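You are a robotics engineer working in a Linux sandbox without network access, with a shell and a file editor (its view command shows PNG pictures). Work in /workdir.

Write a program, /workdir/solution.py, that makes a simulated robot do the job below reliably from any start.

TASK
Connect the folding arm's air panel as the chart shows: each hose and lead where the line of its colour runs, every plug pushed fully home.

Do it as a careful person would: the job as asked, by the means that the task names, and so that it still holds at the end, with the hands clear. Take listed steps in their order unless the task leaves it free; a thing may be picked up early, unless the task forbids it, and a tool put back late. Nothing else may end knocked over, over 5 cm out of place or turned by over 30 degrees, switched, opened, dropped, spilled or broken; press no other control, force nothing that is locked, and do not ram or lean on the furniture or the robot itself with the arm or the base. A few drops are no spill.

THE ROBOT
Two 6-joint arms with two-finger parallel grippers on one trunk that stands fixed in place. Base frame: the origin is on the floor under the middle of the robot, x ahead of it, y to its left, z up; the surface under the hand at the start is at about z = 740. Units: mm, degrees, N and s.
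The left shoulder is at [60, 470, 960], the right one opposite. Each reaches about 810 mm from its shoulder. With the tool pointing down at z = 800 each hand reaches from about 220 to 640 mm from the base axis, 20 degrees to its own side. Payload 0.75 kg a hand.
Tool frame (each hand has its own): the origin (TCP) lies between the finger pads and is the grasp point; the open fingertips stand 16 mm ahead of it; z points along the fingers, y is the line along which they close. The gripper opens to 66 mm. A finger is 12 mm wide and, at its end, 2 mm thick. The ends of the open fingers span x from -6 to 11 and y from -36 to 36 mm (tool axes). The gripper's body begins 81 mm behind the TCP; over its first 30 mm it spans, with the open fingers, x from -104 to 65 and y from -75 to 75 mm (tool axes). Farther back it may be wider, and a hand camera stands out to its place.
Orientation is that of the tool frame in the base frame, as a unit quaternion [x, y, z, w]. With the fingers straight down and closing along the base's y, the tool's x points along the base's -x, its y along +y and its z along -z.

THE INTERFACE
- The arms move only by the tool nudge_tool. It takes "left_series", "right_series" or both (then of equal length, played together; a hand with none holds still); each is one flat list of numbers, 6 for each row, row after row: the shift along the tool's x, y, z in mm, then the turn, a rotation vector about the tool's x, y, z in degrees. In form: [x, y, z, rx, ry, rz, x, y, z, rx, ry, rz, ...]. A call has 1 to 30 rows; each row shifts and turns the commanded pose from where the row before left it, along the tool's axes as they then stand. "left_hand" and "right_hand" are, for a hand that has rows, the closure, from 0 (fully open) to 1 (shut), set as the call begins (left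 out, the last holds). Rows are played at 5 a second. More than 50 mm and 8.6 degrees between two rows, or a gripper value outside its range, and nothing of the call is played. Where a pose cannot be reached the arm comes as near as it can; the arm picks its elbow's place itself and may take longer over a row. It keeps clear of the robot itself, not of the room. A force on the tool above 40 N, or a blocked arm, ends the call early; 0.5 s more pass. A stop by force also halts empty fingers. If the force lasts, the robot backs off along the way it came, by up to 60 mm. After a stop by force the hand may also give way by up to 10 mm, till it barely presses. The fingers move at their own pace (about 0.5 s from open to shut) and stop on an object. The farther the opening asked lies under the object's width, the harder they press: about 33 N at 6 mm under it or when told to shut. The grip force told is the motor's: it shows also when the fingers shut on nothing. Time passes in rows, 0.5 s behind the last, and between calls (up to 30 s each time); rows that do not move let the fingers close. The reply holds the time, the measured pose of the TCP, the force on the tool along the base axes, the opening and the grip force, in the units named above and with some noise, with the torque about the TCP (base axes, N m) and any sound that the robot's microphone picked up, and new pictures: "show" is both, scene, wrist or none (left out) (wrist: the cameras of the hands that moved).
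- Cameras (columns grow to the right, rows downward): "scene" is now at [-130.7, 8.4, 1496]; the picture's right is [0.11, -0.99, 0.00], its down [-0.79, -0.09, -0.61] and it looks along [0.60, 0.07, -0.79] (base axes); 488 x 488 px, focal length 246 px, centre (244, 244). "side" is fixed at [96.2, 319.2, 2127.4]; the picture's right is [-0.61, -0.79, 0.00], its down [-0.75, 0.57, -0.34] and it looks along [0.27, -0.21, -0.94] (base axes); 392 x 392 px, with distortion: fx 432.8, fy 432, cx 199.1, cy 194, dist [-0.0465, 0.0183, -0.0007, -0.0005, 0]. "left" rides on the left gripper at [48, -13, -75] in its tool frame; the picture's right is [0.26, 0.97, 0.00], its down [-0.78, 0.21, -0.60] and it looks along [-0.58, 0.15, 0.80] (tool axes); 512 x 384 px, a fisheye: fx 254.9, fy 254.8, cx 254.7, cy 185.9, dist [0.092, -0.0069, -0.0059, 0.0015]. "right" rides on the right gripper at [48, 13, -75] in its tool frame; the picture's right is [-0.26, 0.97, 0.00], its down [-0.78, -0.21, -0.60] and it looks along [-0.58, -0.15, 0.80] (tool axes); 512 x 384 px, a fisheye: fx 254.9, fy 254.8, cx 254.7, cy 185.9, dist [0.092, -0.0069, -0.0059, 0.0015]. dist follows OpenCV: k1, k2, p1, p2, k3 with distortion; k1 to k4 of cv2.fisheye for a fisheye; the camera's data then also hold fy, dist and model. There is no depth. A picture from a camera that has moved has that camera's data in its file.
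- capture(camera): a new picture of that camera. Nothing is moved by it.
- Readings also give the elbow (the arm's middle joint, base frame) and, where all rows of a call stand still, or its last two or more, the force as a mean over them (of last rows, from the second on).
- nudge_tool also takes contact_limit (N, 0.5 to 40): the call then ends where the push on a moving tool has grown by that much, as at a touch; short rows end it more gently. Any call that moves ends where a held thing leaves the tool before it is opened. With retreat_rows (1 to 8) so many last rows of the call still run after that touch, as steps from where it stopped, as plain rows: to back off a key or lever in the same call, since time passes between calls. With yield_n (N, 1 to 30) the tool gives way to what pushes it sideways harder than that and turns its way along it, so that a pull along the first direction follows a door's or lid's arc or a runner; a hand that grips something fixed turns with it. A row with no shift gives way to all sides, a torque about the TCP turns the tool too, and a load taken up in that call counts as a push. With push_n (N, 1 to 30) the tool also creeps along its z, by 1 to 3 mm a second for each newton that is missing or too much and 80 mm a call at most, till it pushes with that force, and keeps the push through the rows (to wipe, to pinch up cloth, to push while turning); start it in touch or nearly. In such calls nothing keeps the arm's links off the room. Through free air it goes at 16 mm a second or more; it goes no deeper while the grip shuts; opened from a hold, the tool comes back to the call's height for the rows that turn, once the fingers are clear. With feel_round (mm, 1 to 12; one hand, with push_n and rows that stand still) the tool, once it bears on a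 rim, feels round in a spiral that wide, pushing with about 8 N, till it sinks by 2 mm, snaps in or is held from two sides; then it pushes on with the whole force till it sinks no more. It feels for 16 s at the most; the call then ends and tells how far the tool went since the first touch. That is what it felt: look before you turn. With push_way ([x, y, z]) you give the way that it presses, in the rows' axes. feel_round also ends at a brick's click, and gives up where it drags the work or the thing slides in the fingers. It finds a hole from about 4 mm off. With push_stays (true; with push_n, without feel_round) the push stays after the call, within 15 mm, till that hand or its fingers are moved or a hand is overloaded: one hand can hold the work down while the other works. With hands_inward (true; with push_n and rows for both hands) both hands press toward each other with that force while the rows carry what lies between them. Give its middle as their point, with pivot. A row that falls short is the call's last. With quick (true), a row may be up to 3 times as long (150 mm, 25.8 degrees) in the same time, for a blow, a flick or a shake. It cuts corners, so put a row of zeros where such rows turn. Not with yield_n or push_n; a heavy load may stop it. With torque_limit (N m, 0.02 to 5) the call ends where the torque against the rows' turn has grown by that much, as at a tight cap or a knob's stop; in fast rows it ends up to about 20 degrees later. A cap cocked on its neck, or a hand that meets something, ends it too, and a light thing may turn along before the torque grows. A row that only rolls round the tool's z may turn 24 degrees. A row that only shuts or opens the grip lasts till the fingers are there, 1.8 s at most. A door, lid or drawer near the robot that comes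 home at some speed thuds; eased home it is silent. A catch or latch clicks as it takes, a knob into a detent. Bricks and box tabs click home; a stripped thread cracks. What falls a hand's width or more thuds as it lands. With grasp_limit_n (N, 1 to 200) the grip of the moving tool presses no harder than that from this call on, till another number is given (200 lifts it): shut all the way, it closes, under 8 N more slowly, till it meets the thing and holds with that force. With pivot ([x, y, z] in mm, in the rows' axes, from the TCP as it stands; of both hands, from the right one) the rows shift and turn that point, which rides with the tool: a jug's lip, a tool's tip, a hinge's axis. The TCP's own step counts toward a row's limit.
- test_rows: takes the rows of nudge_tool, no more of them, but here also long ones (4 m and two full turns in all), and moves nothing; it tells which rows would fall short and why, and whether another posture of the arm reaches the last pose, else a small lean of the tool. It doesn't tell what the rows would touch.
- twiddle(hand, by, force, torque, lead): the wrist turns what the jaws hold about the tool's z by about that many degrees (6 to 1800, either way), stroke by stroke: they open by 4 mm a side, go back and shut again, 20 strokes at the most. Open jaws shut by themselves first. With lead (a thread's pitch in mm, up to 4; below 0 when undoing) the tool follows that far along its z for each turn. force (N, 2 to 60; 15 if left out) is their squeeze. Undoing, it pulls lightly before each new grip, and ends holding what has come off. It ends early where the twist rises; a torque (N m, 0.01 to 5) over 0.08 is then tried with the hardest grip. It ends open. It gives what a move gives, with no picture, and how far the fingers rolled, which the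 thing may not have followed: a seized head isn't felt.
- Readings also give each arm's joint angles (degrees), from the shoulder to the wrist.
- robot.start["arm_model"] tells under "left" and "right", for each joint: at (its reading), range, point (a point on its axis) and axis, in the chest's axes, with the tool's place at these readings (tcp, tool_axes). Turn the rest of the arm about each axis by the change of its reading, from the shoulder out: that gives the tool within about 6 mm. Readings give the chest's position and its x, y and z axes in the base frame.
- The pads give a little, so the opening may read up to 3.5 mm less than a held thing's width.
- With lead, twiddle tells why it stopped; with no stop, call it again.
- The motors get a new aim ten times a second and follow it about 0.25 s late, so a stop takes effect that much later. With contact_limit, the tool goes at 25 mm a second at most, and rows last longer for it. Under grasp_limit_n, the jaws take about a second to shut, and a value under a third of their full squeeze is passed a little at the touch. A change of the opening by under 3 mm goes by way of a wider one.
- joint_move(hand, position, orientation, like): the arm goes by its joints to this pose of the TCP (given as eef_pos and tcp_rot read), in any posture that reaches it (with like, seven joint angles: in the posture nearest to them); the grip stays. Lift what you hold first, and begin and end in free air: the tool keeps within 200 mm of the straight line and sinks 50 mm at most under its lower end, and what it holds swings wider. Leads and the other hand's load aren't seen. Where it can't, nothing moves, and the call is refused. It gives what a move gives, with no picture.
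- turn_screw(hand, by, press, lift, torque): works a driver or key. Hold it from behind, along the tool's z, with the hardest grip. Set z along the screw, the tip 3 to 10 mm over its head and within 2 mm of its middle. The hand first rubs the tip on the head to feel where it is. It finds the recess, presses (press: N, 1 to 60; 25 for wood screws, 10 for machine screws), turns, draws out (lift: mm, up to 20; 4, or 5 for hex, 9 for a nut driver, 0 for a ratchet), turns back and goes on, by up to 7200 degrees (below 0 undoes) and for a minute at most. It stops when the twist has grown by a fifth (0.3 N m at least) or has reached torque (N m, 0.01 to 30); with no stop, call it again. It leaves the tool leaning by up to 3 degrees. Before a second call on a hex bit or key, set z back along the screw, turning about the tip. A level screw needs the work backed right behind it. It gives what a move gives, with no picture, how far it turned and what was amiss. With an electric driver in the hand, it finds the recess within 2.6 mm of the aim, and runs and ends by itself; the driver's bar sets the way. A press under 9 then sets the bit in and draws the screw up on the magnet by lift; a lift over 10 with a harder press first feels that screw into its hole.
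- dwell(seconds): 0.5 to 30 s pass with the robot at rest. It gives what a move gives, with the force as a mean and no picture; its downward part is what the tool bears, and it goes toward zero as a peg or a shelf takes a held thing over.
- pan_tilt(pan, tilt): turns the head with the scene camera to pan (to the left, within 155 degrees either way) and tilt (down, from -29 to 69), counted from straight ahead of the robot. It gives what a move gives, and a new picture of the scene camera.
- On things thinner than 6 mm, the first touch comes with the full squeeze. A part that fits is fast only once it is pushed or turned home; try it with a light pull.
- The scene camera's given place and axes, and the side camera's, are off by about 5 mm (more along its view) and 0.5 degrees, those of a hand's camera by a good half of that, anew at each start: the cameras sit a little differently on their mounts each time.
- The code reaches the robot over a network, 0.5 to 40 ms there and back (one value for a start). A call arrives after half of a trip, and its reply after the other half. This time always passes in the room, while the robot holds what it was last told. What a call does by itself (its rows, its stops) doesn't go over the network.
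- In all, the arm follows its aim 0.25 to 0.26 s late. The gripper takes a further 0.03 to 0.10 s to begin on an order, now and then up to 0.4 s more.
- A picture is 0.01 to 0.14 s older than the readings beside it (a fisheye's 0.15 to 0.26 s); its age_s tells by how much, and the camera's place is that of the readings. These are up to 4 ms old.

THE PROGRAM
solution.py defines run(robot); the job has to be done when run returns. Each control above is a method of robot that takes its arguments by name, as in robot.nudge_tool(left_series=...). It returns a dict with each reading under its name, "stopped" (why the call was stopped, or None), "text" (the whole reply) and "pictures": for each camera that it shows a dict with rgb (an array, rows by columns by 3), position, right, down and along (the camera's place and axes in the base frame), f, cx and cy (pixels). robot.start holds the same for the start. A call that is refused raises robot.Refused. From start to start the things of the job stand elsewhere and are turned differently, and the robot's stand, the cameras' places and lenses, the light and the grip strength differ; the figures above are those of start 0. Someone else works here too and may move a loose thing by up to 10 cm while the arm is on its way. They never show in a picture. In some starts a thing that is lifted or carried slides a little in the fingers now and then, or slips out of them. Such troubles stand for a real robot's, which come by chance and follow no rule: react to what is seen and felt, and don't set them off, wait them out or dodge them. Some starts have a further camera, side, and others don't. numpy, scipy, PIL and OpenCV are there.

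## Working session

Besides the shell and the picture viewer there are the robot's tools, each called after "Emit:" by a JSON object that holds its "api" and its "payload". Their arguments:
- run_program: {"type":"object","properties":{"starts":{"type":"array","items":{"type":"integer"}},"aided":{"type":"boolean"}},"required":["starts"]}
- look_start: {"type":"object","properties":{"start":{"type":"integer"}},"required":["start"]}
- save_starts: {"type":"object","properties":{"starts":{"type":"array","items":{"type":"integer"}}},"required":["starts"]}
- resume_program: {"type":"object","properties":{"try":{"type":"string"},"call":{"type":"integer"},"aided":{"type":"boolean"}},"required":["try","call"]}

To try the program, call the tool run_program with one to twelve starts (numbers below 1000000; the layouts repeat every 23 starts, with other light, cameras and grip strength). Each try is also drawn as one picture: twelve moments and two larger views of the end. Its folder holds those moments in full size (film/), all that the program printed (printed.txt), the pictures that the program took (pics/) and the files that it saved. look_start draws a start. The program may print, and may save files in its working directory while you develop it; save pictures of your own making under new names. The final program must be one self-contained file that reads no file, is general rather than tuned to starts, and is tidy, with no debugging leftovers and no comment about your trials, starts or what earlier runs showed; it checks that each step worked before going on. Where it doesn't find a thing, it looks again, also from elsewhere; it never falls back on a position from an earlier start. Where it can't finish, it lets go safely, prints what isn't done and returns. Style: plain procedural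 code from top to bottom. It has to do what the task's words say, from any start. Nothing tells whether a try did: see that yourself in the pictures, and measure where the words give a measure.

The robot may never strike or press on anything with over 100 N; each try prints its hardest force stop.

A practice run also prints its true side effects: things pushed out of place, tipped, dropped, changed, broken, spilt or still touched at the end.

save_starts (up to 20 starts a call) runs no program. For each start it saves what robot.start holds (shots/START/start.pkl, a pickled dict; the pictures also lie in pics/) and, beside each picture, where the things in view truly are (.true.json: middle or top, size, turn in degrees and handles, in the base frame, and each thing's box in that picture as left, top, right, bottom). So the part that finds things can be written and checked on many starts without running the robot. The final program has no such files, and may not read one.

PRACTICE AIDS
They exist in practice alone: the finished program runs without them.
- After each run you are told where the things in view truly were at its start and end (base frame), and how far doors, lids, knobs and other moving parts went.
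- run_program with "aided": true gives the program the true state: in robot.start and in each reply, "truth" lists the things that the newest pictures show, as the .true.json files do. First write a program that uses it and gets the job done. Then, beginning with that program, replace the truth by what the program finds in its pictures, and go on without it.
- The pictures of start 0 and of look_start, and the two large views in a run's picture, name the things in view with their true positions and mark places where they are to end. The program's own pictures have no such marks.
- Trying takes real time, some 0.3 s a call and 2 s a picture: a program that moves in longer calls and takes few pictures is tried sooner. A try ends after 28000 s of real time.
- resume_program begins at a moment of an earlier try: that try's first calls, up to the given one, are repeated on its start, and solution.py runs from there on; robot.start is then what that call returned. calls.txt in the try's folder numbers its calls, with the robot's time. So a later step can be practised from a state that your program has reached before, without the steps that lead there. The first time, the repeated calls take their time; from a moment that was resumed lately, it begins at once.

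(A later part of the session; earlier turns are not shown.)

```bash
cd /workdir; cat src/10_motion.py src/20_camera.py
```

```text
"""Connect the folding arm's air panel: both plugs of five hoses and leads, each pushed home in its socket.

The hands' cameras first measure the panel and, by its sockets, the errors of the arms. Each plug is then gripped
aslant, rolled upright and pushed into its socket. A plug that no arm can take that way is first laid down anew.
"""
import cv2
import numpy as np
from scipy import ndimage
from scipy.optimize import least_squares
from scipy.spatial.transform import Rotation

# The lines of the chart, in the order of work: the back row first, so that no plug stands in the hand's way.
WIRING = {"yellow": ("SW", "HOME"), "green": ("B", "UP"), "red": ("DOWN", "A"), "black": ("ARM", "COIL"),
          "blue": ("OUT", "P")}
UP = np.array([0.0, 0.0, 1.0])
LEVEL = np.array([1.0, 1.0, 0.0])
TABLE_Z = 740.0


# ---------------------------------------------------------------- geometry

def length(v):
    return np.linalg.norm(v, axis=-1)


def unit(v):
    return v / (length(v)[..., None] + 1e-12)


def turn(axis, degrees):
    i, j = {"x": (1, 2), "y": (2, 0), "z": (0, 1)}[axis]
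    angle = np.radians(degrees)
    matrix = np.zeros(np.shape(angle) + (3, 3)) + np.eye(3)
    matrix[..., i, i] = matrix[..., j, j] = np.cos(angle)
    matrix[..., j, i], matrix[..., i, j] = np.sin(angle), -np.sin(angle)
    return matrix


def spin(vector):
    return Rotation.from_rotvec(vector, degrees=True).as_matrix()


def spin_of(matrix):
    return Rotation.from_matrix(matrix).as_rotvec(degrees=True)


def bearing(v):
    return np.degrees(np.arctan2(v[..., 1], v[..., 0]))


def rise_of(v):
    return np.degrees(np.arctan2(v[..., 2], length(v[..., :2])))


def direction(heading, rise=0.0):
    return (turn("z", heading) @ turn("y", -rise))[..., 0]


def leaning(heading, lean):
    """Tool axes for fingers that point down and lean toward a heading, with the camera below them."""
    return turn("z", heading) @ turn("y", 180 - lean)


def lattice(*ticks):
    return [a.ravel() for a in np.meshgrid(*ticks, indexing="ij")]


# ---------------------------------------------------------------- arms

SIGN = {"left": -1, "right": 1}
UPPER_ARM, FOREARM, HAND = np.array([59.55, 0.0, 300.0]), 300.0, 199.7
TOOL_AT_ZERO = turn("y", 90)
# What is used of each joint's range: clear of the stops, of the stretched elbow and of the straight wrist.
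JOINT_RANGE = np.array([[-120, -90, 28, -168, 14, -168], [120, 65, 165, 168, 119, 168]])
PARKED = np.array([0.0, -15.0, 118.0, 0.0, 77.0, 0.0])
LEARNING = np.array([0.4, 0.7, 0.6, 0.3, 0.4, 0.3])
# N m for each degree by which a joint lags behind its aim.
STIFFNESS = np.array([3.0, 4.0, 5.0, 1.3, 3.0, 0.8])


def shoulder(side):
    return np.array([60.0, -470.0 * SIGN[side], 960.0])


def forward(side, q):
    waist, lift, elbow, roll, pitch, twist = np.moveaxis(q, -1, 0)
    upper = turn("z", SIGN[side] * waist) @ turn("y", lift)
    fore = upper @ turn("y", elbow - 90)
    axes = fore @ turn("x", SIGN[side] * roll) @ turn("y", pitch) @ turn("x", SIGN[side] * twist) @ TOOL_AT_ZERO
    return shoulder(side) + upper @ UPPER_ARM + FOREARM * fore[..., 0] + HAND * axes[..., 2], axes


def inverse(side, place, axes):
    """Joint angles for tool poses. Out of reach, the arm comes out stretched."""
    wrist = place - HAND * axes[..., 2] - shoulder(side)
    upper = length(UPPER_ARM)
    span = np.clip(length(wrist), 50, upper + FOREARM - 0.01)
    upper_rise = rise_of(wrist) + np.degrees(np.arccos((upper**2 + span**2 - FOREARM**2) / (2 * upper * span)))
    fore_rise = rise_of(wrist) - np.degrees(np.arccos((FOREARM**2 + span**2 - upper**2) / (2 * FOREARM * span)))
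    lift = rise_of(UPPER_ARM) - upper_rise
    m = turn("y", fore_rise) @ turn("z", -bearing(wrist)) @ axes @ TOOL_AT_ZERO.T
    roll = np.degrees(np.arctan2(m[..., 1, 0], -m[..., 2, 0]))
    pitch = np.degrees(np.arccos(np.clip(m[..., 0, 0], -1, 1)))
    twist = np.degrees(np.arctan2(m[..., 0, 1], m[..., 0, 2]))
    s = SIGN[side]
    return np.stack([s * bearing(wrist), lift, 90 - fore_rise - lift, s * roll, pitch, s * twist], -1)


def strain(q):
    """How awkward postures are: near 0 in the middle of the joints' ranges, infinite outside them."""
    margin = np.minimum(q - JOINT_RANGE[0], JOINT_RANGE[1] - q)
    return np.where(margin.min(-1) > 0, 3 * np.exp(-np.abs(margin) / 10).sum(-1), np.inf)


def slopes_of(side, q):
    """How far the tool goes for a degree of each joint."""
    return (forward(side, q + 0.01 * np.eye(6))[0] - forward(side, q)[0]) / 0.01


def nudged(side, q, place, count=6):
    """The posture near q that brings the tool to a place close by, with only its first joints."""
    slopes = slopes_of(side, q)[:count]
    change = slopes @ np.linalg.solve(slopes.T @ slopes + 2 * np.eye(3), place - forward(side, q)[0])
    return q + np.pad(change, (0, 6 - count))


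def read_joints(reading, side):
    """The joint readings, sharpened by the finer reading of the tool's place."""
    return nudged(side, np.delete(reading[side + "_joint angles"], 2), np.array(reading[side + "_eef_pos"]))


def joints(job, side):
    """The true joint angles: the readings with the offsets that the calibration found."""
    return read_joints(job["reading"], side) + job[side]["offset"]


def tool(job, side):
    return forward(side, joints(job, side))


def opening(job, side):
    return job["reading"][side + "_opening"]


def play(job, side, rows, **options):
    """Play rows on one hand. Gives the reason of a stop, or None."""
    arm = job[side]
    reading = job["reading"] = job["robot"].nudge_tool(
        **{side + "_series": np.ravel(rows).tolist(), side + "_hand": float(1 - arm["width"] / 66)}, **options)
    job["heard"] += str(reading.get("heard", ""))
    stop = reading["stopped"] or next((name for name in reading if "out of reach" in name), None)
    if stop:
        arm.update(aim=read_joints(reading, side), sure=False)
    return stop


def send(job, side, aims, still=1):
    """Play aims for the joint readings as rows of the tool."""
    postures = [job[side]["aim"]]
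    for aim in aims + aims[-1:] * still:
        (p0, r0), (p1, r1) = forward(side, postures[-1]), forward(side, aim)
        parts = int(max(length(p1 - p0) / 42, length(spin_of(r0.T @ r1)) / 7.6,
                        np.abs(aim - postures[-1]).max() / 8)) + 1
        postures += list(np.linspace(postures[-1], aim, parts + 1)[1:])
    places, axes = forward(side, np.array(postures))
    rows = [np.r_[(places[k + 1] - places[k]) @ axes[k], spin_of(axes[k].T @ axes[k + 1])]
            for k in range(len(postures) - 1)]
    for first in range(0, len(rows), 30):
        job[side]["aim"] = postures[:first + 31][-1]
        stop = play(job, side, rows[first:first + 30])
        if stop:
            return stop
    return None


def leads(job, side, q):
    """How far the aim must lie from a posture to overcome weight and friction: for falling and for growing angles."""
    place, axes = forward(side, q)
    reach = length((place - HAND * axes[:, 2] - shoulder(side)) * LEVEL)
    return job[side]["learnt"] + [[-0.17, -0.75 - reach / 330, -0.8, -0.3, -0.4, -0.3],
                                  [0.17, -0.2, 0.1, 0.3, 0.1, 0.3]]


def follow(job, side, path, learn=False, push=0):
    """Move through postures. With learn, the leads are corrected by what is missing at the end. With push, the soft
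    joints are then wound up so that the tool bears straight down with so many newtons."""
    arm = job[side]
    last = joints(job, side)
    lead = np.clip(arm["aim"] + arm["offset"] - last, *leads(job, side, last))
    way, aims = np.zeros(6), []
    for q in path:
        moving = np.abs(q - last) > 0.04
        way, last = np.where(moving, np.sign(q - last), way), np.where(moving, q, last)
        aims.append(q + np.select([way < 0, way > 0], leads(job, side, q), lead) - arm["offset"])
    if push:
        aims.append(aims[-1] - push * np.degrees(slopes_of(side, last)[:, 2]) / 1000 / STIFFNESS)
    stop = send(job, side, aims)
    if learn and not stop:
        missing = np.clip(path[-1] - joints(job, side), -0.6, 0.6)
        arm["learnt"] = np.clip(arm["learnt"] + LEARNING * missing * [way < 0, way > 0], -0.9, 0.9)
    return stop


def bear_down(job, side, force):
    """Wind up the soft joints by what the motors lack to press straight down with so many newtons."""
    lacking = force * UP - job["reading"][side + "_contact_force"]
    return send(job, side, [job[side]["aim"] - np.degrees(slopes_of(side, joints(job, side)) @ lacking) / 1000 / STIFFNESS])


def slide(job, side, place, axes, step=16, **options):
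    """Move the tool along a straight line."""
    q, (p0, r0) = joints(job, side), tool(job, side)
    swing = spin_of(r0.T @ axes)
    count = int(max(length(place - p0) / step, length(swing) / 6)) + 1
    shares = np.linspace(0, 1, count + 1)[1:, None]
    path = inverse(side, p0 + shares * (place - p0), r0 @ spin(shares * swing))
    if np.abs(np.diff(np.vstack([q, path]), axis=0)).max() > 40:
        return "out of reach"
    return follow(job, side, list(path), **options)


def settle(job, side, place, axes, within):
    """Bring the tool to a pose in free air, correcting it till it is so near."""
    for _ in range(3):
        stop = slide(job, side, place, axes, learn=True)
        if stop or length(tool(job, side)[0] - place) < within:
            break
    say_if(length(tool(job, side)[0] - place) > within, "  settle", tool(job, side)[0] - place)
    return stop


def lift(job, side, height):
    place, axes = tool(job, side)
    return slide(job, side, place + height * UP, axes, step=22)


def grip(job, side, width, **options):
    job[side]["width"] = width
    return play(job, side, np.zeros((3, 6)), **options)


def take_aim(job, side, q):
    """Go to a posture in free air by the joints, after which the arm's aim is known exactly. Tells whether it could."""
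    aim = q - job[side]["offset"] + leads(job, side, q).mean(0)
    place, axes = forward(side, aim)
    try:
        job["reading"] = job["robot"].joint_move(hand=side, position=place.tolist(), like=np.insert(aim, 2, 0).tolist(),
                                                 orientation=Rotation.from_matrix(axes).as_quat().tolist())
    except job["robot"].Refused:
        return False
    job[side].update(aim=aim, sure=not job["reading"]["stopped"])
    return True


# ---------------------------------------------------------------- cameras

# Tints beside that of the table: log(red / green), log(blue / green).
TINT = {"red": (0.95, 0.03), "green": (-0.7, -0.35), "blue": (-0.54, 0.69), "yellow": (0.12, -0.95),
        "brass": (0.25, -0.8)}


def view_of(picture):
    u, _, v = np.linalg.svd(np.array([picture["right"], picture["down"], picture["along"]], float).T)
    return dict(picture, axes=u @ v, position=np.array(picture["position"], float),
                image=np.asarray(picture["rgb"], np.float32))


def true_view(side, view, q, offset, mount):
    """A hand camera's view as it truly is, for so much offset of the joints and of its mount."""
    (p0, p1), (r0, r1) = forward(side, np.array([q, q + offset]))
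    return dict(view, position=p1 + r1 @ ((view["position"] - p0) @ r0 + mount[:3]),
                axes=r1 @ spin(mount[3:]) @ r0.T @ view["axes"])


def moved_view(view, change):
    return dict(view, position=view["position"] + change[:3], axes=spin(change[3:]) @ view["axes"])


def look(job, side):
    arm = job[side]
    given = view_of(job["robot"].capture(camera=side)["pictures"][side])
    q = read_joints(job["reading"], side)
    view = true_view(side, given, q, arm["offset"], arm["mount"])
    view["taken"] = side, {key: value for key, value in given.items() if key not in ("image", "rgb")}, q
    view["table"] = arm["table"] = table_colour(view, arm["table"])
    return view


def lens(view, angle):
    k, a2 = view["dist"], angle * angle
    return 1 + a2 * (k[0] + a2 * (k[1] + a2 * (k[2] + a2 * k[3])))


def project(view, points):
    p = (points - view["position"]) @ view["axes"]
    if view.get("model") == "fisheye":
        off = np.hypot(p[..., 0], p[..., 1]) + 1e-9
        angle = np.minimum(np.arctan2(off, p[..., 2]), 1.5)
        scale = angle * lens(view, angle) / off
    else:
        scale = 1 / np.maximum(p[..., 2], 1e-3)
    return np.stack([view["cx"] + view["f"] * scale * p[..., 0],
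                     view["cy"] + view.get("fy", view["f"]) * scale * p[..., 1]], -1)


def sight(view, pixels):
    """Directions in which pixels of a hand's camera look."""
    xy = (np.asarray(pixels, float) - [view["cx"], view["cy"]]) / [view["f"], view["fy"]]
    off = length(xy)[..., None] + 1e-9
    angle = off
    for _ in range(10):
        angle = off / lens(view, angle)
    return np.concatenate([xy / off * np.sin(angle), np.cos(angle)], -1) @ view["axes"].T


def read(image, pixels):
    pixels = pixels.astype(np.float32)
    return cv2.remap(image, pixels[..., 0], pixels[..., 1], cv2.INTER_LINEAR)


def in_picture(view, pixels, margin=3):
    height, width = view["image"].shape[:2]
    return np.all((pixels > margin) & (pixels < np.array([width, height]) - 1 - margin), axis=-1)


def level_grid(centre, reach, step):
    """Points of a level square: rows run along x, columns along y."""
    ticks = np.arange(-int(reach / step), int(reach / step) + 1) * step
    x, y = np.meshgrid(ticks, ticks, indexing="ij")
    return centre + np.stack([x, y, 0 * x], -1)


def table_colour(view, otherwise):
    """The colour of the lit table, against which all other colours are judged."""
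    pixels = project(view, level_grid(np.array([480.0, 0, TABLE_Z]), 600, 6)[65:140])
    colours = read(view["image"], pixels)[in_picture(view, pixels, 20)] + 4
    tint = np.log(colours / colours[:, 1:2])
    colours = colours[(np.abs(tint[:, 0] - 0.07) < 0.2) & (np.abs(tint[:, 2] + 0.22) < 0.17) & (colours[:, 1] > 80)]
    if len(colours) < 200:
        return otherwise
    return np.median(colours[colours[:, 1] >= 0.7 * np.percentile(colours[:, 1], 80)], axis=0)


def likeness(view, colour):
    """For each pixel, from 0 to 1, how well it matches a colour."""
    if colour not in view:
        light = np.log((cv2.GaussianBlur(view["image"], (0, 0), 0.7) + 4) / view["table"])
        a, b = light[..., 0] - light[..., 1], light[..., 2] - light[..., 1]
        if colour == "black":
            strength, purity = (1.5 * (b - a) - light[..., 2] - 0.65) / 0.55, (0.45 - np.hypot(a, b - 0.15)) / 0.15
        else:
            ta, tb = np.array(TINT[colour]) / np.sum(np.square(TINT[colour]))
            along, across = a * ta + b * tb, np.abs(a * tb - b * ta)
            strength, purity = (along - 0.2) / 0.4, (0.2 + 0.4 * along - across) / 0.15
        view[colour] = np.float32(np.clip(strength, 0, 1) * np.clip(purity, 0, 1))
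    return view[colour]
```

```bash
cd /workdir; cat src/30_plugs.py src/40_panel.py src/50_room.py
```

```text
# ---------------------------------------------------------------- plugs
# A plug is given by its colour, the middle of its barrel's front face and its axis, which points along the pin.

BARREL, TAIL = 28.0, 10.0
HOSE = {"radius": 7.42, "pin": 14.0, "shank": 3.45, "tip": 2.3}
LEAD = {"radius": 6.42, "pin": 9.3, "shank": 2.65, "tip": 1.1}
ON_BARREL = 40
KIND = {"red": HOSE, "green": HOSE, "blue": HOSE, "yellow": LEAD, "black": LEAD}


def middle_of(plug):
    return plug["face"] - BARREL / 2 * plug["axis"]


def outline(eye, face, axis, kind):
    """Points on the outline of plugs as seen from a place, and the outward direction at each. The first lie on the
    barrel, the others on the tail and the tip of the pin."""
    face, axis = face[..., None, :], axis[..., None, :]
    height = np.sum((eye - face) * axis, -1, keepdims=True)
    toward = eye - face - height * axis
    distance, toward = length(toward)[..., None], unit(toward)
    across = np.cross(axis, toward)

    def flanks(places, radii):
        cos = np.minimum(np.tile(radii, 2)[:, None] / distance, 0.9)
        normals = cos * toward + np.repeat([-1, 1], len(places))[:, None] * np.sqrt(1 - cos**2) * across
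        return face + np.tile(places, 2)[:, None] * axis + np.tile(radii, 2)[:, None] * normals, normals

    def rim(place, radius, way, angles):
        angles = np.radians(np.r_[angles, np.negative(angles)])[:, None]
        far_side = np.clip(way * (height - place) / distance / 0.03, -1, 1)
        points = face + place * axis + radius * (np.sin(angles) * across - far_side * np.cos(angles) * toward)
        normals = unit(np.cross(points - eye, np.cross(points - face, axis)))
        return points, way * normals * np.sign(np.sum(normals * axis, -1, keepdims=True))

    radius, on_tail = kind["radius"], np.array([2.5, 5, 7.5])
    parts = (flanks(-np.linspace(1.5, BARREL - 1.5, 12), np.full(12, radius)), rim(0, radius, 1, [8, 20, 34, 43, 52, 61]),
             rim(0.25 - BARREL, radius, -1, [45, 55]), flanks(-BARREL - on_tail, 4.78 - 0.175 * on_tail),
             flanks(kind["pin"] * np.array([0.45, 0.65]), np.full(2, kind["shank"])),
             rim(-BARREL - TAIL, 3.0, -1, [10, 28]), rim(kind["pin"], kind["tip"], 1, [10, 35]))
    return (np.concatenate(part, -2) for part in zip(*parts))


def cover(view, colour, faces, axes, gap):
    """For many guessed poses: how much the colour fills the barrel and ends within a gap of its outline."""
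    points, normals = (part[:, :ON_BARREL] for part in outline(view["position"], faces, axes, KIND[colour]))
    inside, outside = (read(likeness(view, colour), project(view, points + k * normals)) for k in (-gap, gap))
    return (inside - outside).mean(-1)


def find_edges(view, colour, face, axis, reach):
    """Near each point of a barrel's outline, the pixel at which its colour ends."""
    points, normals = outline(view["position"], face, axis, KIND[colour])
    pixels = project(view, points)
    outward = unit(project(view, points + 0.1 * normals) - pixels)
    steps = np.arange(-reach - 2.5, reach + 2.6, 0.25)
    line = pixels[:, None] + steps[:, None] * outward[:, None]
    profile = np.mean([read(view["image"], line + k * outward[:, None, ::-1] * [1, -1]) for k in (-1, 0, 1)], axis=0)
    match = read(likeness(view, colour), line)
    drop = match[:, :-20] - match[:, 20:]
    drop[ON_BARREL * (reach > 1.5):] = 1
    slope = length(ndimage.gaussian_filter1d(profile, 2.8, axis=1, order=1))[:, 10:-10]
    best = np.argmax(np.sqrt(slope) * drop * np.exp(-0.5 * (steps[10:-10] / reach)**2), axis=1)
    rows, light = np.arange(len(points)), profile**2
    share = np.einsum("nsc,nc->ns", light, unit(light[rows, best + 18] - light[rows, best + 2]))
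    rise = ndimage.gaussian_filter1d(share, 2.8, axis=1, order=1)[:, 10:-10]
    for _ in range(5):
        best = np.clip(best, 1, rise.shape[1] - 2)
        before, top, after = (rise[rows, best + k] for k in (-1, 0, 1))
        offset = steps[10:-10][best] + 0.125 * (after - before) / np.maximum(2 * top - before - after, 1e-6)
        found = (top >= np.maximum(before, after)) & (slope[rows, best] > 1) & (drop[rows, best] > 0.35)
        best = best + np.argmax([before, top, after], axis=0) - 1
    return pixels + offset[:, None] * outward, outward, found & in_picture(view, pixels)


def fit_plug(view, colour, face, axis, doubt, reaches=(4, 3, 2, 1.5, 1, 1)):
    """Fit a plug's outline to a picture, seeking its edges within fewer and fewer pixels. doubt(face, axis) gives the
    misfit with what is known besides. The plug's share is the part of its outline that the picture confirms."""
    for reach in reaches:
        spots, outward, found = find_edges(view, colour, face, axis, reach)
        tilts = np.linalg.svd(axis[None])[2][1:] / 20
        changes = np.vstack([np.zeros(5), 0.01 * np.eye(5)])
        axes = unit(axis + changes[:, 3:] @ tilts)
        faces = face + changes[:, :3] + BARREL / 2 * (axes - axis)
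        points, _ = outline(view["position"], faces, axes, KIND[colour])
        gaps = np.sum((project(view, points) - spots) * outward, -1)[:, found]
        misfits = np.hstack([gaps / 0.25, [doubt(*pose) for pose in zip(faces, axes)], changes / 3])
        slopes, change, slack = (misfits[1:] - misfits[0]) / 0.01, np.zeros(5), 0.2 + reach**2 / 14
        weights = np.ones(misfits.shape[1])
        for loose in (4, 3, 2, 1.5, 1, 1, 1):
            gap = 0.25 * (misfits[0] + change @ slopes)[:found.sum()]
            weights[:found.sum()] = 1 / (1 + (gap / slack / loose)**2)
            change = -np.linalg.solve(slopes * weights @ slopes.T, slopes * weights @ misfits[0])
        turned = unit(axis + change[3:] @ tilts)
        face, axis = face + change[:3] + BARREL / 2 * (turned - axis), turned
    return {"colour": colour, "face": face, "axis": axis, "share": np.sum(np.exp(-(gap / 2 / slack)**2)) / len(found)}


def refit_plug(view, plug, axes, shifts, turns):
    """Find a plug again that may have shifted along the given axes and turned about them by up to so much."""
    ticks = [np.linspace(-most, most, 2 * int(most / step) + 1) * (most >= step)
             for most, step in zip(np.r_[shifts, turns], [2, 2, 2, 8, 8, 8])]
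    tries = np.array(lattice(*ticks)).T
    pointers = spin(tries[:, 3:] @ axes.T) @ plug["axis"]
    faces = middle_of(plug) + tries[:, :3] @ axes.T + BARREL / 2 * pointers
    best = np.argmax(cover(view, plug["colour"], faces, pointers, 1.3) - 0.03 * length(tries / np.r_[shifts, turns]))

    def doubt(face, axis):
        shifted, turned = face - BARREL / 2 * axis - middle_of(plug), np.degrees(np.cross(plug["axis"], axis))
        return 2 * np.r_[shifted @ axes / shifts, turned @ axes / turns]

    return fit_plug(view, plug["colour"], faces[best], pointers[best], doubt)


def pointing(view, colour, face, axis):
    """Evidence, from -2 to 2, that the pin is at the front of a guessed pose and the cable at its rear."""
    across = unit(np.cross(axis, face - view["position"]))

    def along(name, distances, spread):
        points = face + np.multiply.outer(distances, axis)[:, None] + np.multiply.outer(spread, across)
        return read(likeness(view, name), project(view, points)).max(1).mean()

    near, far, spread = np.array([4.0, 6, 8]), TAIL + np.array([5.0, 8, 11, 14]), np.arange(-3.0, 4.0)
    if KIND[colour] is HOSE:
        mark = along("brass", near + 3, [-1, 1]) - along("brass", -BARREL - near - 3, [-1, 1])
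    else:
        mark = along("black", -BARREL - near, [-1, 1]) - along("black", near + 1, [0])
    return mark + along(colour, -BARREL - far, spread) - along(colour, far, spread)


def own_axes(axis):
    """Axes along a lying plug, across it and above it."""
    return turn("z", bearing(axis)) @ turn("y", -rise_of(axis))


def merit(view, plug):
    """How surely a fitted plug is one: above 1 for a clear one."""
    colour, face, axis = plug["colour"], plug["face"], plug["axis"]
    filled = cover(view, colour, face[None], axis[None], 1.5)[0]
    return plug["share"] + 0.4 * min(filled, 0.7) + 0.15 * min(pointing(view, colour, face, axis), 1.2)


def plug_among(view, colour, middles, axes, raised):
    """The plug that fits the best of many guessed poses, with its merit."""
    scores = cover(view, colour, middles + BARREL / 2 * axes, axes, 2.0) if len(middles) else [0]
    if max(scores) < 0.3:
        return {"merit": 0}
    middle, axis = middles[np.argmax(scores)], axes[np.argmax(scores)]
    if pointing(view, colour, middle + BARREL / 2 * axis, axis) < 0:
        axis = -axis
    guess = {"colour": colour, "face": middle + BARREL / 2 * axis, "axis": axis}
    plug = refit_plug(view, guess, own_axes(axis), np.array([6, 4, 3 if raised else 1.5]), np.array([1, 12 if raised else 3, 8]))
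    return dict(plug, merit=merit(view, plug) - 0.06 * raised)


def find_bars(view, colour):
    """The places on the table and the headings at which a view shows a bar of a colour as thick as a plug."""
    radius = KIND[colour]["radius"]
    grid = level_grid(view["position"] * LEVEL + (TABLE_Z + radius) * UP, 330, 2.5)
    top = read(likeness(view, colour), project(view, grid))
    headings, scores = np.arange(0, 180, 15.0), []
    for heading in headings:
        along, across, _ = np.moveaxis(level_grid(np.zeros(3), 18, 2.5) @ turn("z", heading), -1, 0)
        strips = [(np.abs(along) < 12) & (np.abs(across - at) < width)
                  for at, width in ((0, radius - 1), (radius + 5, 2), (-radius - 5, 2))]
        inside, *sides = (cv2.filter2D(top, -1, strip / strip.sum()) for strip in strips)
        scores.append(inside - 0.7 * np.maximum(*sides) - 0.3 * np.minimum(*sides))
    best = cv2.GaussianBlur(np.max(scores, axis=0), (0, 0), 1)
    peaks = (best > 0.38) & (best == cv2.dilate(best, np.ones((7, 7))))
    return zip(grid[peaks], headings[np.argmax(scores, axis=0)[peaks]])


def find_plugs(view, colour, possible):
    """The loose plugs of a colour in a hand camera's view. possible(points, eye) tells where one may be seen."""
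    eye, plugs = view["position"], []
    for place, seen_heading in find_bars(view, colour):
        for heights, slopes in (([0], [0]), ([5, 12], [-18, -36]), ([25, 45], [0, -20, -40])):
            shift, heading, height, slope = lattice([-6.0, 0, 6], np.r_[-24:25:12, 156:205:12], heights, slopes)
            axes = direction(seen_heading + heading, slope)
            middles = place + (eye - place) / (eye - place)[2] * height[:, None] + shift[:, None] * axes
            allowed = possible(middles, eye)
            plug = plug_among(view, colour, middles[allowed], axes[allowed], heights[0] > 0)
            if plug["merit"] > 0.92 and possible(middle_of(plug), eye):
                plugs.append(plug)
            if plug["merit"] > 1.2:
                break
    plugs.sort(key=lambda plug: -plug["merit"])
    rays = [unit(middle_of(plug) - eye) for plug in plugs]
    return [plug for k, plug in enumerate(plugs) if all(length(np.cross(middle_of(plug) - eye, ray)) > 12 for ray in rays[:k])]


# ---------------------------------------------------------------- panel
# The panel's pose is the x and y of its socket COIL and its turn about z.

SOCKET_Z = TABLE_Z + 44.5
# Places of the sockets on the panel, from COIL: toward the back, toward the left.
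SOCKETS = {"COIL": (0, 0), "B": (0, 64), "A": (0, 112), "P": (0, 160), "OUT": (0, 238.2),
           "ARM": (122.6, -8.2), "HOME": (122.6, 33.8), "BEAM": (122.6, 75.8),
           "UP": (122.6, 174), "SW": (122.6, 231), "DOWN": (122.6, 288)}


def on_panel(panel, back, left, z=SOCKET_Z):
    return np.array([panel[0], panel[1], z]) + np.stack([back, left, 0 * back], -1) @ turn("z", panel[2]).T


def in_panel(panel, points):
    return (points - [panel[0], panel[1], 0]) @ turn("z", panel[2])


def socket_place(panel, name):
    return on_panel(panel, *SOCKETS[name])


def ring_map(view, centre, reach, step):
    """For each point of a level grid: how well the edges round it run like those of a socket's rings."""
    top = read(view["image"], project(view, level_grid(centre, reach, step)))
    top = cv2.GaussianBlur(top, (0, 0), 0.5 / step)
    gx, gy = (cv2.Sobel(top, cv2.CV_32F, *order) / (8 * step) for order in ((1, 0), (0, 1)))
    energy = (gx * gx + gy * gy).sum(2) + 60
    y, x, _ = np.moveaxis(level_grid(np.zeros(3), 12, step), -1, 0)
    r = np.hypot(x, y) + 1e-6
    weight = np.exp(-(r - 9.4)**2 / 1.5) + 1.5 * np.exp(-((r - 4.6) / 1.8)**4)
    weight /= weight.sum() * r**2
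    return (cv2.filter2D((gx * gx - gy * gy).sum(2) / energy, -1, weight * (x * x - y * y))
            + cv2.filter2D((2 * gx * gy).sum(2) / energy, -1, weight * 2 * x * y))


def find_rings(view, centre, reach, step):
    """The pixels at the middle of all that looks like a socket."""
    score = ring_map(view, centre, reach, step)
    grid = level_grid(centre, reach, step)
    peaks = (score > 0.4) & (score == cv2.dilate(score, np.ones((21, 21))))
    i, j = np.nonzero(peaks[1:-1, 1:-1]) + np.ones((2, 1), int)
    fine = [(c - a) / np.maximum(2 * (2 * score[i, j] - a - c), 1e-6)
            for a, c in ((score[i - 1, j], score[i + 1, j]), (score[i, j - 1], score[i, j + 1]))]
    pixels = project(view, grid[i, j] + step * np.stack(fine + [0 * i], -1))
    return pixels[in_picture(view, pixels, 6)]


def match_rings(view, places, rings, doubt):
    """The likeliest pairing of sockets with rings, for a view whose pose is in doubt by so much."""
    expected = project(view, places)
    slopes = np.stack([project(moved_view(view, 0.01 * e), places) - expected for e in np.eye(6)], -1) / 0.01
    gaps = rings[None] - expected[:, None]
    best = (0.0, [])
    for first in np.ndindex(*gaps.shape[:2]):
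        change, spread, pairs, merit, pair = np.zeros(6), np.diag(doubt**2), [], 0.0, first
        while True:
            scatter = slopes @ spread @ slopes.transpose(0, 2, 1) + 2.0**2 * np.eye(2)
            left = gaps - (slopes @ change)[:, None]
            surprise = np.einsum("srj,sjk,srk->sr", left, np.linalg.inv(scatter), left)
            for socket, ring in pairs:
                surprise[socket], surprise[:, ring] = np.inf, np.inf
            if pairs:
                pair = np.unravel_index(surprise.argmin(), surprise.shape)
            if surprise[pair] > 14:
                break
            gain = spread @ slopes[pair[0]].T @ np.linalg.inv(scatter[pair[0]])
            change, spread = change + gain @ left[pair], spread - gain @ slopes[pair[0]] @ spread
            merit += 15 - surprise[pair]
            pairs.append(pair)
        best = max(best, (merit, pairs))
    return best[1]


def locate(view, panel, names, doubt):
    """Correct a view's pose by the sockets that it shows. Gives the view and the pixels of those sockets."""
    doubt, change, seen = np.array(doubt, float), np.zeros(6), {}
    for share, step in ((1.0, 0.8), (0.3, 0.55)):
        moved = moved_view(view, change)
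        near = [name for name in names if in_picture(moved, project(moved, socket_place(panel, name)), -90 * share)]
        places = np.array([socket_place(panel, name) for name in near]).reshape(-1, 3)
        rings = find_rings(moved, on_panel(panel, 61, 140), 205, step)
        pairs = match_rings(moved, places, rings, share * doubt)
        if not pairs:
            break
        which, ring = np.array(pairs).T
        seen = {near[k]: rings[n] for k, n in pairs}
        change = least_squares(lambda x: np.r_[np.ravel(project(moved_view(view, x), places[which]) - rings[ring]) / 0.3,
                                               x / doubt], change, loss="soft_l1").x
    return moved_view(view, change), seen


def calibrate(job):
    """Fit the panel's pose and the arms' offsets to all sockets that the hands' cameras have seen."""
    doubts = np.array([0.6, 0.6, 0.6, 3, 3, 3, 2, 2, 2, 0.3, 0.3, 0.3])

    def misfit(x):
        arms = dict(zip(SIGN, x[3:].reshape(2, 12)))
        parts = [arm / doubts for arm in arms.values()]
        for (side, given, q), rings in job["sightings"]:
            view = true_view(side, given, q, arms[side][:6], arms[side][6:])
            places = on_panel(x[:3], *np.array([SOCKETS[name] for name in rings]).T)
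            size = np.linalg.norm(places - view["position"], axis=1, keepdims=True) / view["f"]
            parts.append(np.ravel((project(view, places) - list(rings.values())) * size) / np.sqrt(len(rings)) / 0.6)
        return np.concatenate(parts)

    start = np.concatenate([job["panel"]] + [np.r_[job[side]["offset"], job[side]["mount"]] for side in SIGN])
    x = least_squares(misfit, start, loss="soft_l1", max_nfev=12).x
    job["panel"] = x[:3]
    for side, arm in zip(SIGN, x[3:].reshape(2, 12)):
        job[side]["offset"], job[side]["mount"] = arm[:6], arm[6:]


def guess_panel(view):
    """The panel's rough pose, from its yellow control box as the head sees it, or None."""
    grid = level_grid(np.array([550.0, 0, SOCKET_Z - 15]), 400, 4)
    yellow = read(likeness(view, "yellow"), project(view, grid)) > 0.6
    boxes = cv2.boxFilter(yellow.astype(np.float32), -1, (31, 15)) - cv2.boxFilter(yellow.astype(np.float32), -1, (61, 45))
    boxes = cv2.GaussianBlur(boxes, (0, 0), 2)
    middle = grid[np.unravel_index(boxes.argmax(), boxes.shape)]
    return np.r_[middle[:2] - SOCKETS["HOME"], 0] if boxes.max() > 0.25 else None


# ---------------------------------------------------------------- room to move
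# Boxes on the table, in the panel's axes: from and to toward the back, from and to toward the left, top, and how
# far the front leans back for each mm of height.

PLATE = (-50, 175, -45, 322, 744, 0)
BLOCKS = [(-29, 22, -25, 305, 785, 0), (90, 153, -30, 305, 785, 0), (-18, 45, 265, 301, 800, 0)]
# Balls that fill the hand, in the tool's axes: x, y, z, radius. A finger's y counts from its pad.
FINGER = np.array([[0, 1, 10, 4], [0, 4, -6, 8], [0, 8, -25, 13], [0, 13, -50, 19], [0, 17, -72, 22]])
BODY = np.array([[0, -50, -105, 26], [0, 0, -105, 26], [0, 50, -105, 26], [48, -13, -92, 20], [48, 13, -92, 20],
                 [-50, 0, -125, 24], [-88, -10, -122, 22], [-88, 10, -122, 22], [0, 0, -150, 36], [0, 0, -200, 40]])


def distance_to(panel, boxes, points):
    back, left, z = np.moveaxis(in_panel(panel, points)[..., None], -2, 0)
    near, far, right_end, left_end, top, slope = np.array(boxes, float).T
    gaps = np.maximum(near + slope * (z - TABLE_Z) - back, back - far), np.maximum(right_end - left, left - left_end), z - top
    return (np.sqrt(sum(gap.clip(0)**2 for gap in gaps)) + np.max(gaps, axis=0).clip(None, 0)).min(-1)


def standing(job):
    """The boxes of the panel's blocks, the chart and the plugs that are home."""
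    return BLOCKS + job["chart"] + [(back - 8, back + 8, left - 8, left + 8, SOCKET_Z + BARREL + TAIL + 8, 0)
                                    for back, left in (SOCKETS[name] for name in job["home"])]


def clearance(job, place, axes, width):
    """The room left round the hand at tool poses: to the panel, its plugs, the table and what stands about it.
    The fingers' ends need less, so that their room counts threefold."""
    finger = FINGER + [0, width / 2, 0, 0]
    balls = np.vstack([finger, finger * [1, -1, 1, 1], BODY])
    points = place[..., None, :] + balls[:, :3] @ np.swapaxes(axes, -1, -2)
    x, _, z = np.moveaxis(points, -1, 0)
    things = distance_to(job["panel"], standing(job), points)
    table = np.where(balls[:, 2] < -80, z - TABLE_Z, np.inf)
    own_stand = np.hypot((x - 180).clip(0), (z - 835).clip(0))
    far_side = np.hypot((735 - x).clip(0), (z - 850).clip(0))
    room = np.min([things, table, own_stand, far_side], axis=0) - balls[:, 3]
    return np.min(room * np.where(balls[:, 2] > -30, 3, 1), axis=-1)


def trouble(job, side, place, axes, width):
    """What speaks against coming down on tool poses from above: infinite where it can't be done."""
    cost = np.maximum(strain(inverse(side, place, axes)), strain(inverse(side, place + HOVER * UP, axes)))
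    able = np.isfinite(cost)
    room = clearance(job, place[able], axes[able], width)
    cost[able] += np.where(room > -1, 8 * np.exp(-room / 7), np.inf)
    return cost


def way_to(job, side, goal, height):
    """Postures on the way to one: the wrist turns evenly and the tool keeps at a height."""
    q = joints(job, side)
    (p0, p1), _ = forward(side, np.array([q, goal]))
    count = int(max(length(p1 - p0) / 30, np.abs(goal - q).max() / 7)) + 2
    shares = np.linspace(0, 1, count + 1)[1:, None]
    bulge = np.minimum(5 * np.minimum(shares, 1 - shares), 1) * min(length(p1 - p0) / 100 + count / 20, 1)
    line = p0 + shares * (p1 - p0)
    line += bulge * (height - line[:, 2:]).clip(0) * UP
    best = -np.inf, None
    for detour in (0, 40, 80):
        path = q + shares * (goal - q)
        for _ in range(6):
            path = np.array([nudged(side, *pair, 3) for pair in zip(path, line + bulge * [-detour, 0, detour / 3])])
            path[:, 2] = np.maximum(path[:, 2], JOINT_RANGE[0, 2] - 3)
        room = min(clearance(job, *forward(side, path), job[side]["width"]).min(), 15) - detour / 20
        best = max(best, (room, list(path)), key=lambda way: way[0])
    say_if(best[0] < 8, "  travel", side, goal.round(), count, "room %.0f" % best[0])
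    return best[1]


def travel(job, side, goal, height):
    """Go to a posture. Where the hand is held up, it goes back and tries a higher way. Gives the last stop, or None."""
    for higher in (0, 70, 140):
        if not job[side]["sure"]:
            take_aim(job, side, joints(job, side))
        path = [joints(job, side)] + way_to(job, side, goal, height + higher)
        stop = follow(job, side, path[1:])
        if not stop:
            return None
        follow(job, side, path[np.argmin(length(np.array(path) - joints(job, side)))::-1])
        lift(job, side, 50)
    return stop
```

```bash
cd /workdir; cat src/60_survey.py src/70_plan.py
```

```text
# ---------------------------------------------------------------- looking about

EYE, GAZE = np.array([48.0, 0, -75]), unit(np.array([-0.3, 0, 1]))
TABLE = level_grid(np.array([480.0, 0, TABLE_Z + 3]), 600, 5)[60:175]
ABOVE_CABLES = 980.0


def viewing(side, target, distance, off_heading, lean, roll):
    """Postures in which a hand's camera sees a place just above its fingers."""
    heading = bearing(target - shoulder(side)) + SIGN[side] * off_heading
    axes = leaning(heading, lean) @ turn("z", SIGN[side] * roll)
    return inverse(side, target - axes @ (EYE + distance * GAZE), axes)


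def use_arm(job, side):
    """Park the other arm, so that this one has the table to itself."""
    for other in SIGN:
        if other != side and np.abs(joints(job, other) - PARKED).max() > 8:
            park(job, other)


def swing_to(job, side, q):
    if not take_aim(job, side, q):
        travel(job, side, q, ABOVE_CABLES)


def park(job, side):
    travel(job, side, PARKED, ABOVE_CABLES)
    take_aim(job, side, PARKED)


def survey_panel(job, side):
    """Look at the sockets from postures that differ in each joint of the wrist. Gives the number of good views."""
    good = 0
    for look_from in ((240, 0, 15, 0), (240, -55, 40, 0), (240, 55, 45, 0), (230, 0, 20, 90), (230, 40, 40, 160),
                      (230, -35, 30, 130)):
        middle = on_panel(job["panel"], 50, 134)
        targets = middle + np.arange(20, 200, 20)[:, None] * unit((shoulder(side) - middle) * LEVEL)
        postures = [q for q in viewing(side, targets, *look_from) if q[2] > 50 and np.isfinite(strain(q))]
        if postures:
            swing_to(job, side, postures[0])
            view = look(job, side)
            doubt = (12, 12, 6, 3, 3, 3) if job["sightings"] else (30, 30, 6, 3, 3, 6)
            rings = locate(view, job["panel"], SOCKETS, doubt)[1]
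            if len(rings) >= 4:
                job["sightings"].append((view["taken"], rings))
                calibrate(job)
                good += 1
            say_if(len(rings) < 6, "survey", side, postures[0].round(), len(rings))
    swing_to(job, side, PARKED)
    return good


def find_panel(job):
    """Find the panel with the head, turning it if need be, and measure it with both hands."""
    for side in SIGN:
        swing_to(job, side, PARKED)
    for pan, tilt in ((0, 45), (15, 55), (-15, 35)):
        view = view_of(job["robot"].pan_tilt(pan=pan, tilt=tilt)["pictures"]["scene"])
        view["table"] = table_colour(view, job["left"]["table"])
        job["panel"], job["sightings"] = guess_panel(view), []
        if job["panel"] is not None and all(survey_panel(job, side) >= 3 for side in SIGN):
            return True
    return False


def loose_places(job, colour):
    """A test of where a loose plug may be seen: not through anything that stands there, nor before the like colour."""
    solid = BLOCKS + job["chart"] + [(-50, 145, -30, 327, 815, 0)] * (colour == "black")

    def possible(points, eye):
        x, y, z = np.moveaxis(points, -1, 0)
        rays = unit(eye - points)
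        sight_lines = points[..., None, :] + np.arange(0, 70, 12)[:, None] * rays[..., None, :]
        clear = distance_to(job["panel"], solid, sight_lines).min(-1) > -7
        for name in set(WIRING[colour]) & set(job["home"]):
            clear &= length(np.cross(socket_place(job["panel"], name) + BARREL / 2 * UP - eye, rays)) > 15
        return clear & (x > 190) & (x < 790) & (np.abs(y) < 650) & (z > TABLE_Z - 8) & (z < 830)

    return possible


def note_cables(job, view):
    """Mark on a map of the table where cables lie, as far as the view shows it."""
    pixels = project(view, TABLE)
    seen = in_picture(view, pixels) & (length(TABLE - view["position"]) < 450)
    seen &= read(likeness(view, "black"), pixels) < 0.2
    for colour, marks in job["cables"].items():
        marks[seen] = read(likeness(view, colour), pixels)[seen] > 0.4


def look_down(job, target):
    """Take a picture of a place on the table with the arm that does so at most ease."""
    off_heading, lean = lattice([-40, -20, 0, 20, 40], [0, 15, 30, 45])
    ways = []
    for side in SIGN:
        postures = viewing(side, target, 290, off_heading, lean, 0)
        cost = strain(postures) + (lean / 20)**2 + (off_heading / 30)**2 + length(target - shoulder(side)) / 100
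        cost += 100 * (clearance(job, *forward(side, postures), 66) < 20)
        ways.append((cost.min(), side, postures[cost.argmin()]))
    cost, side, q = min(ways)
    if cost > 100:
        return None
    use_arm(job, side)
    job[side]["width"] = 66
    travel(job, side, q, ABOVE_CABLES)
    view = look(job, side)
    note_cables(job, view)
    return view


def measure_chart(job, views):
    """Boxes round the two halves of the chart, from where the views show paper behind the panel."""
    back, left = np.meshgrid(np.arange(190.0, 350, 4), np.arange(-200.0, 520, 10))
    paper = np.zeros(back.shape, bool)
    for view in views:
        light = np.log((read(view["image"], project(view, on_panel(job["panel"], back, left, TABLE_Z))) + 4) / view["table"])
        paper |= (light[..., 2] - light[..., 0] > 0.08) & (light[..., 2] > 0)
    paper = ndimage.binary_opening(paper, np.ones((3, 4)))
    feet, lefts = back[0, paper.argmax(1)][paper.any(1)], left[paper.any(1), 0]
    if len(feet) > 15:
        at_foot = feet < np.percentile(feet, 25) + 35
        feet, lefts = feet[at_foot], lefts[at_foot]
        middle = (lefts[0] + lefts[-1]) / 2
        job["chart"] = [(np.median(feet[lefts < middle]), 500, middle - 220, middle, 1010, 0.45),
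                        (np.median(feet[lefts >= middle]), 500, middle, middle + 220, 1010, 0.45)]
    say("chart", job["chart"], len(feet))


def search(job, colour, hint):
    """Look for the loose plugs of a colour from the hinted place outward, and give those of each view."""
    x, y = lattice([290, 420, 550, 660], np.arange(-420, 421, 210))
    targets = sorted(np.stack([x, y, TABLE_Z + 0 * x], -1), key=lambda target: length(target - hint))
    for target in [hint * LEVEL + TABLE_Z * UP] + targets:
        view = look_down(job, target)
        plugs = find_plugs(view, colour, loose_places(job, colour)) if view else []
        say("search", colour, target.round(), shown(plugs), tplugs(job["robot"], colour))
        yield plugs


# ---------------------------------------------------------------- planning
# A grip is (about, bank, lean): the fingers lean toward the pin (about 0) or the cable (about 180) with the camera
# on top, and are banked about the plug's axis. Fingers that stand askew turn the plug their way as they shut.
# Only a plug held at a good lean toward its pin can be plugged in.

HOVER, GAP = 70.0, 8.0
LEANS = (45, 37, 29, 22, 5, -10)
GRIPS = [(about, bank, lean) for about in (0, 20, -20, 38, -38, 180, 145, -145) for bank in (0, 12, -12, 22, -22)
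         for lean in LEANS if abs(bank) < 20 or about % 180 == 0]
LEANED = (0, 0, 47)
# The cost of plugging in above which a better grip is worth the trouble.
AWKWARD = 7.0


def way_up(axes):
    """The steepest direction in which open fingers come clear of what lies between them."""
    return unit(UP - axes[..., 2, 1:2] * axes[..., 1])


def grip_pose(plug, style):
    """The tool's pose for a grip: so far back that the face stands out, and so high that both fingers fit."""
    about, bank, lean = style
    axis, radius = plug["axis"], KIND[plug["colour"]]["radius"]
    axes = own_axes(axis) @ turn("x", bank) @ leaning(about, lean) @ turn("z", 180)
    place = middle_of(plug) - 4.5 * (abs(about) < 90) * axis - (16 - radius) * axes[..., 2]
    return place + (radius + GAP) * np.sin(np.radians(abs(bank))) * way_up(axes), axes


def grip_width(colour, style):
    skew = np.radians(style[0])
    return 2 * (KIND[colour]["radius"] / abs(np.cos(skew)) + GAP) + 14 * abs(np.tan(skew))


def grip_cost(job, side, plugs, style):
    """What speaks against gripping plugs, given by arrays of poses, in a style."""
    about, bank, lean = style
    awkward = 8 * np.sin(np.radians(about))**2 + (bank / 6)**2 + 1.5 * (lean < 0)
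    return trouble(job, side, *grip_pose(plugs, style), grip_width(plugs["colour"], style)) + awkward


def some(plugs, which):
    return dict(plugs, face=plugs["face"][which], axis=plugs["axis"][which])


def seen_from(place, axes, plug):
    return dict(plug, face=(plug["face"] - place) @ axes, axis=plug["axis"] @ axes)


def carried_by(place, axes, held):
    return dict(held, face=place + axes @ held["face"], axis=axes @ held["axis"])


def lies_low(plug):
    """Whether the fingers may go down on the table or the panel's plate beside a plug."""
    return middle_of(plug)[2] < TABLE_Z + KIND[plug["colour"]]["radius"] + 6


def grip_angle(held):
    """The angle between a held plug and the fingers."""
    return np.degrees(np.arctan2(held["axis"][0], held["axis"][2]))


def lying_grip(held):
    """The grip in which a held plug lies flat, as nearly as the table lets the hand lean."""
    angle = grip_angle(held)
    return (0, 0, min(90 - angle, LEANED[2])) if angle > 0 else (180, 0, min(-90 - angle, LEANED[2]))


def upright_pose(held, face, heading):
    """Tool poses that stand a held plug upright with its face at a place."""
    axes = leaning(heading, grip_angle(held))
    return face - axes @ held["face"], axes


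def anchors(job, colour):
    """The places of the sockets in which a cable is fast."""
    return [socket_place(job["panel"], name) for name in WIRING[colour] if name in job["home"]]


def best_heading(job, side, held, socket):
    """The cost and the heading of the best way to put a held plug into a socket. The hand keeps out of the cable's
    loop, and brings a first plug from the front, which leaves the cable untwisted."""
    headings, angle = np.arange(-180.0, 180.0, 4.0), grip_angle(held)
    target, fast = socket_place(job["panel"], socket), anchors(job, held["colour"])
    cost = trouble(job, side, *upright_pose(held, target, headings), 2 * KIND[held["colour"]]["radius"] + 10)
    for anchor in fast:
        cost += 3 * (direction(headings) @ unit(target - anchor)).clip(0)**6
    best = np.argmin(cost + (headings / (60 if fast else 20))**2)
    return cost[best] + (((angle - 45) / 14)**2 if 15 < angle < 77 else np.inf), headings[best]


def plugging_cost(job, side, colour, lean, socket):
    sample = {"colour": colour, "face": np.zeros(3), "axis": direction(0.0)}
    return best_heading(job, side, seen_from(*grip_pose(sample, (0, 0, lean)), sample), socket)[0]


def free_places(job, plug):
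    """Poses on the table that a plug's cable lets it take, the cost of each, and how far each turns the plug
    from pointing away from its anchor."""
    colour = plug["colour"]
    anchor = (anchors(job, colour) + [plug["face"] - 150 * plug["axis"]])[0]
    x, y, heading = lattice(np.arange(250, 680, 20), np.arange(-460, 461, 20), np.arange(0, 360, 15))
    middles, axes = np.stack([x, y, TABLE_Z + KIND[colour]["radius"] + 0 * x], -1), direction(heading)
    away = (middles - anchor) * LEVEL
    turned = np.degrees(np.arccos(np.clip(np.sum(unit(away) * axes, -1), -1, 1)))
    cable = length(away) + turned / 2 - np.clip(length((middle_of(plug) - anchor) * LEVEL), 170, 210)
    fit = np.nonzero(cable < 90)[0]
    room = np.min([distance_to(job["panel"], [PLATE] + job["chart"], middles[fit] + k * axes[fit])
                   for k in (-45, 0, 25)], axis=0)
    fit, room = fit[room > 15], room[room > 15]
    others = sum(marks for name, marks in job["cables"].items() if name != colour)
    crowd = ndimage.gaussian_filter(np.float32(others), 4)[tuple(np.int32((middles[fit] - TABLE[0, 0])[:, :2].T / 5))]
    cost = (4 * np.exp(-(room - 15) / 15) + np.exp(cable[fit] / 35) + 60 * crowd
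            + length(middles[fit] - middle_of(plug)) / 120)
    return some({"colour": colour, "face": middles + BARREL / 2 * axes, "axis": axes}, fit), cost, turned[fit]


def plan_for(job, plug, socket):
    """The cheapest plan for a plug: the arm, its grip and the way. That is straight to the socket, by a place where
    the fingers lean over, or to a place where the plug is left for another grip."""
    takings = {(side, style): grip_cost(job, side, some(plug, None), style)[0] for side in SIGN for style in GRIPS}
    for place, side, style in job["failures"]:
        takings[side, style] += 7 * (length(place - middle_of(plug)) < 20)
    endings = {(side, lean): plugging_cost(job, side, plug["colour"], lean, socket) for side in SIGN for lean in LEANS}
    plans = [(cost + endings[side, style[2]], side, style, "straight", None)
             for (side, style), cost in takings.items() if abs(style[0]) < 90]
    if min(plans)[0] > AWKWARD:
        places, costs, turned = free_places(job, plug)
        natural, retaking = turned < 20, np.full(len(costs), np.inf)
        retaking[natural] = np.min([endings[side, 37] + grip_cost(job, side, some(places, natural), (0, 0, lean))
                                    for side in SIGN for lean in (22, 5)], axis=0)
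        for side in SIGN:
            leaning_over = costs + grip_cost(job, side, places, LEANED) + min(endings[side, 29], endings[side, 45] + 3)
            for way, about, totals in (("lean", 0, leaning_over + turned / 90 + 3), ("leave", 0, costs + 2 * retaking + 16),
                                       ("leave", 180, costs + 2 * retaking + 16)):
                best = np.argsort(totals)[:200]
                for lean in LEANS * (len(best) > 0):
                    taking, style = min((takings[side, style], style) for style in GRIPS
                                        if style[2] == lean and (abs(style[0]) < 90) == (about == 0))
                    cost = totals[best] + grip_cost(job, side, some(places, best), (about, 0, lean))
                    plans.append((cost.min() + taking, side, style, way, some(places, best[cost.argmin()])))
    return dict(zip(("cost", "side", "style", "way", "via"), min(plans, key=lambda plan: plan[0])), plug=plug, socket=socket)


def resting_place(job, side, held, near):
    """A free place on the table, near another, at which the hand can lay down a plug and lean over."""
    places, costs, turned = free_places(job, near)
    costs += turned / 30 + grip_cost(job, side, places, lying_grip(held)).clip(0, 900)
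    costs += grip_cost(job, side, places, LEANED).clip(0, 30) * (grip_angle(held) > 0)
    return some(places, costs.argmin())
```

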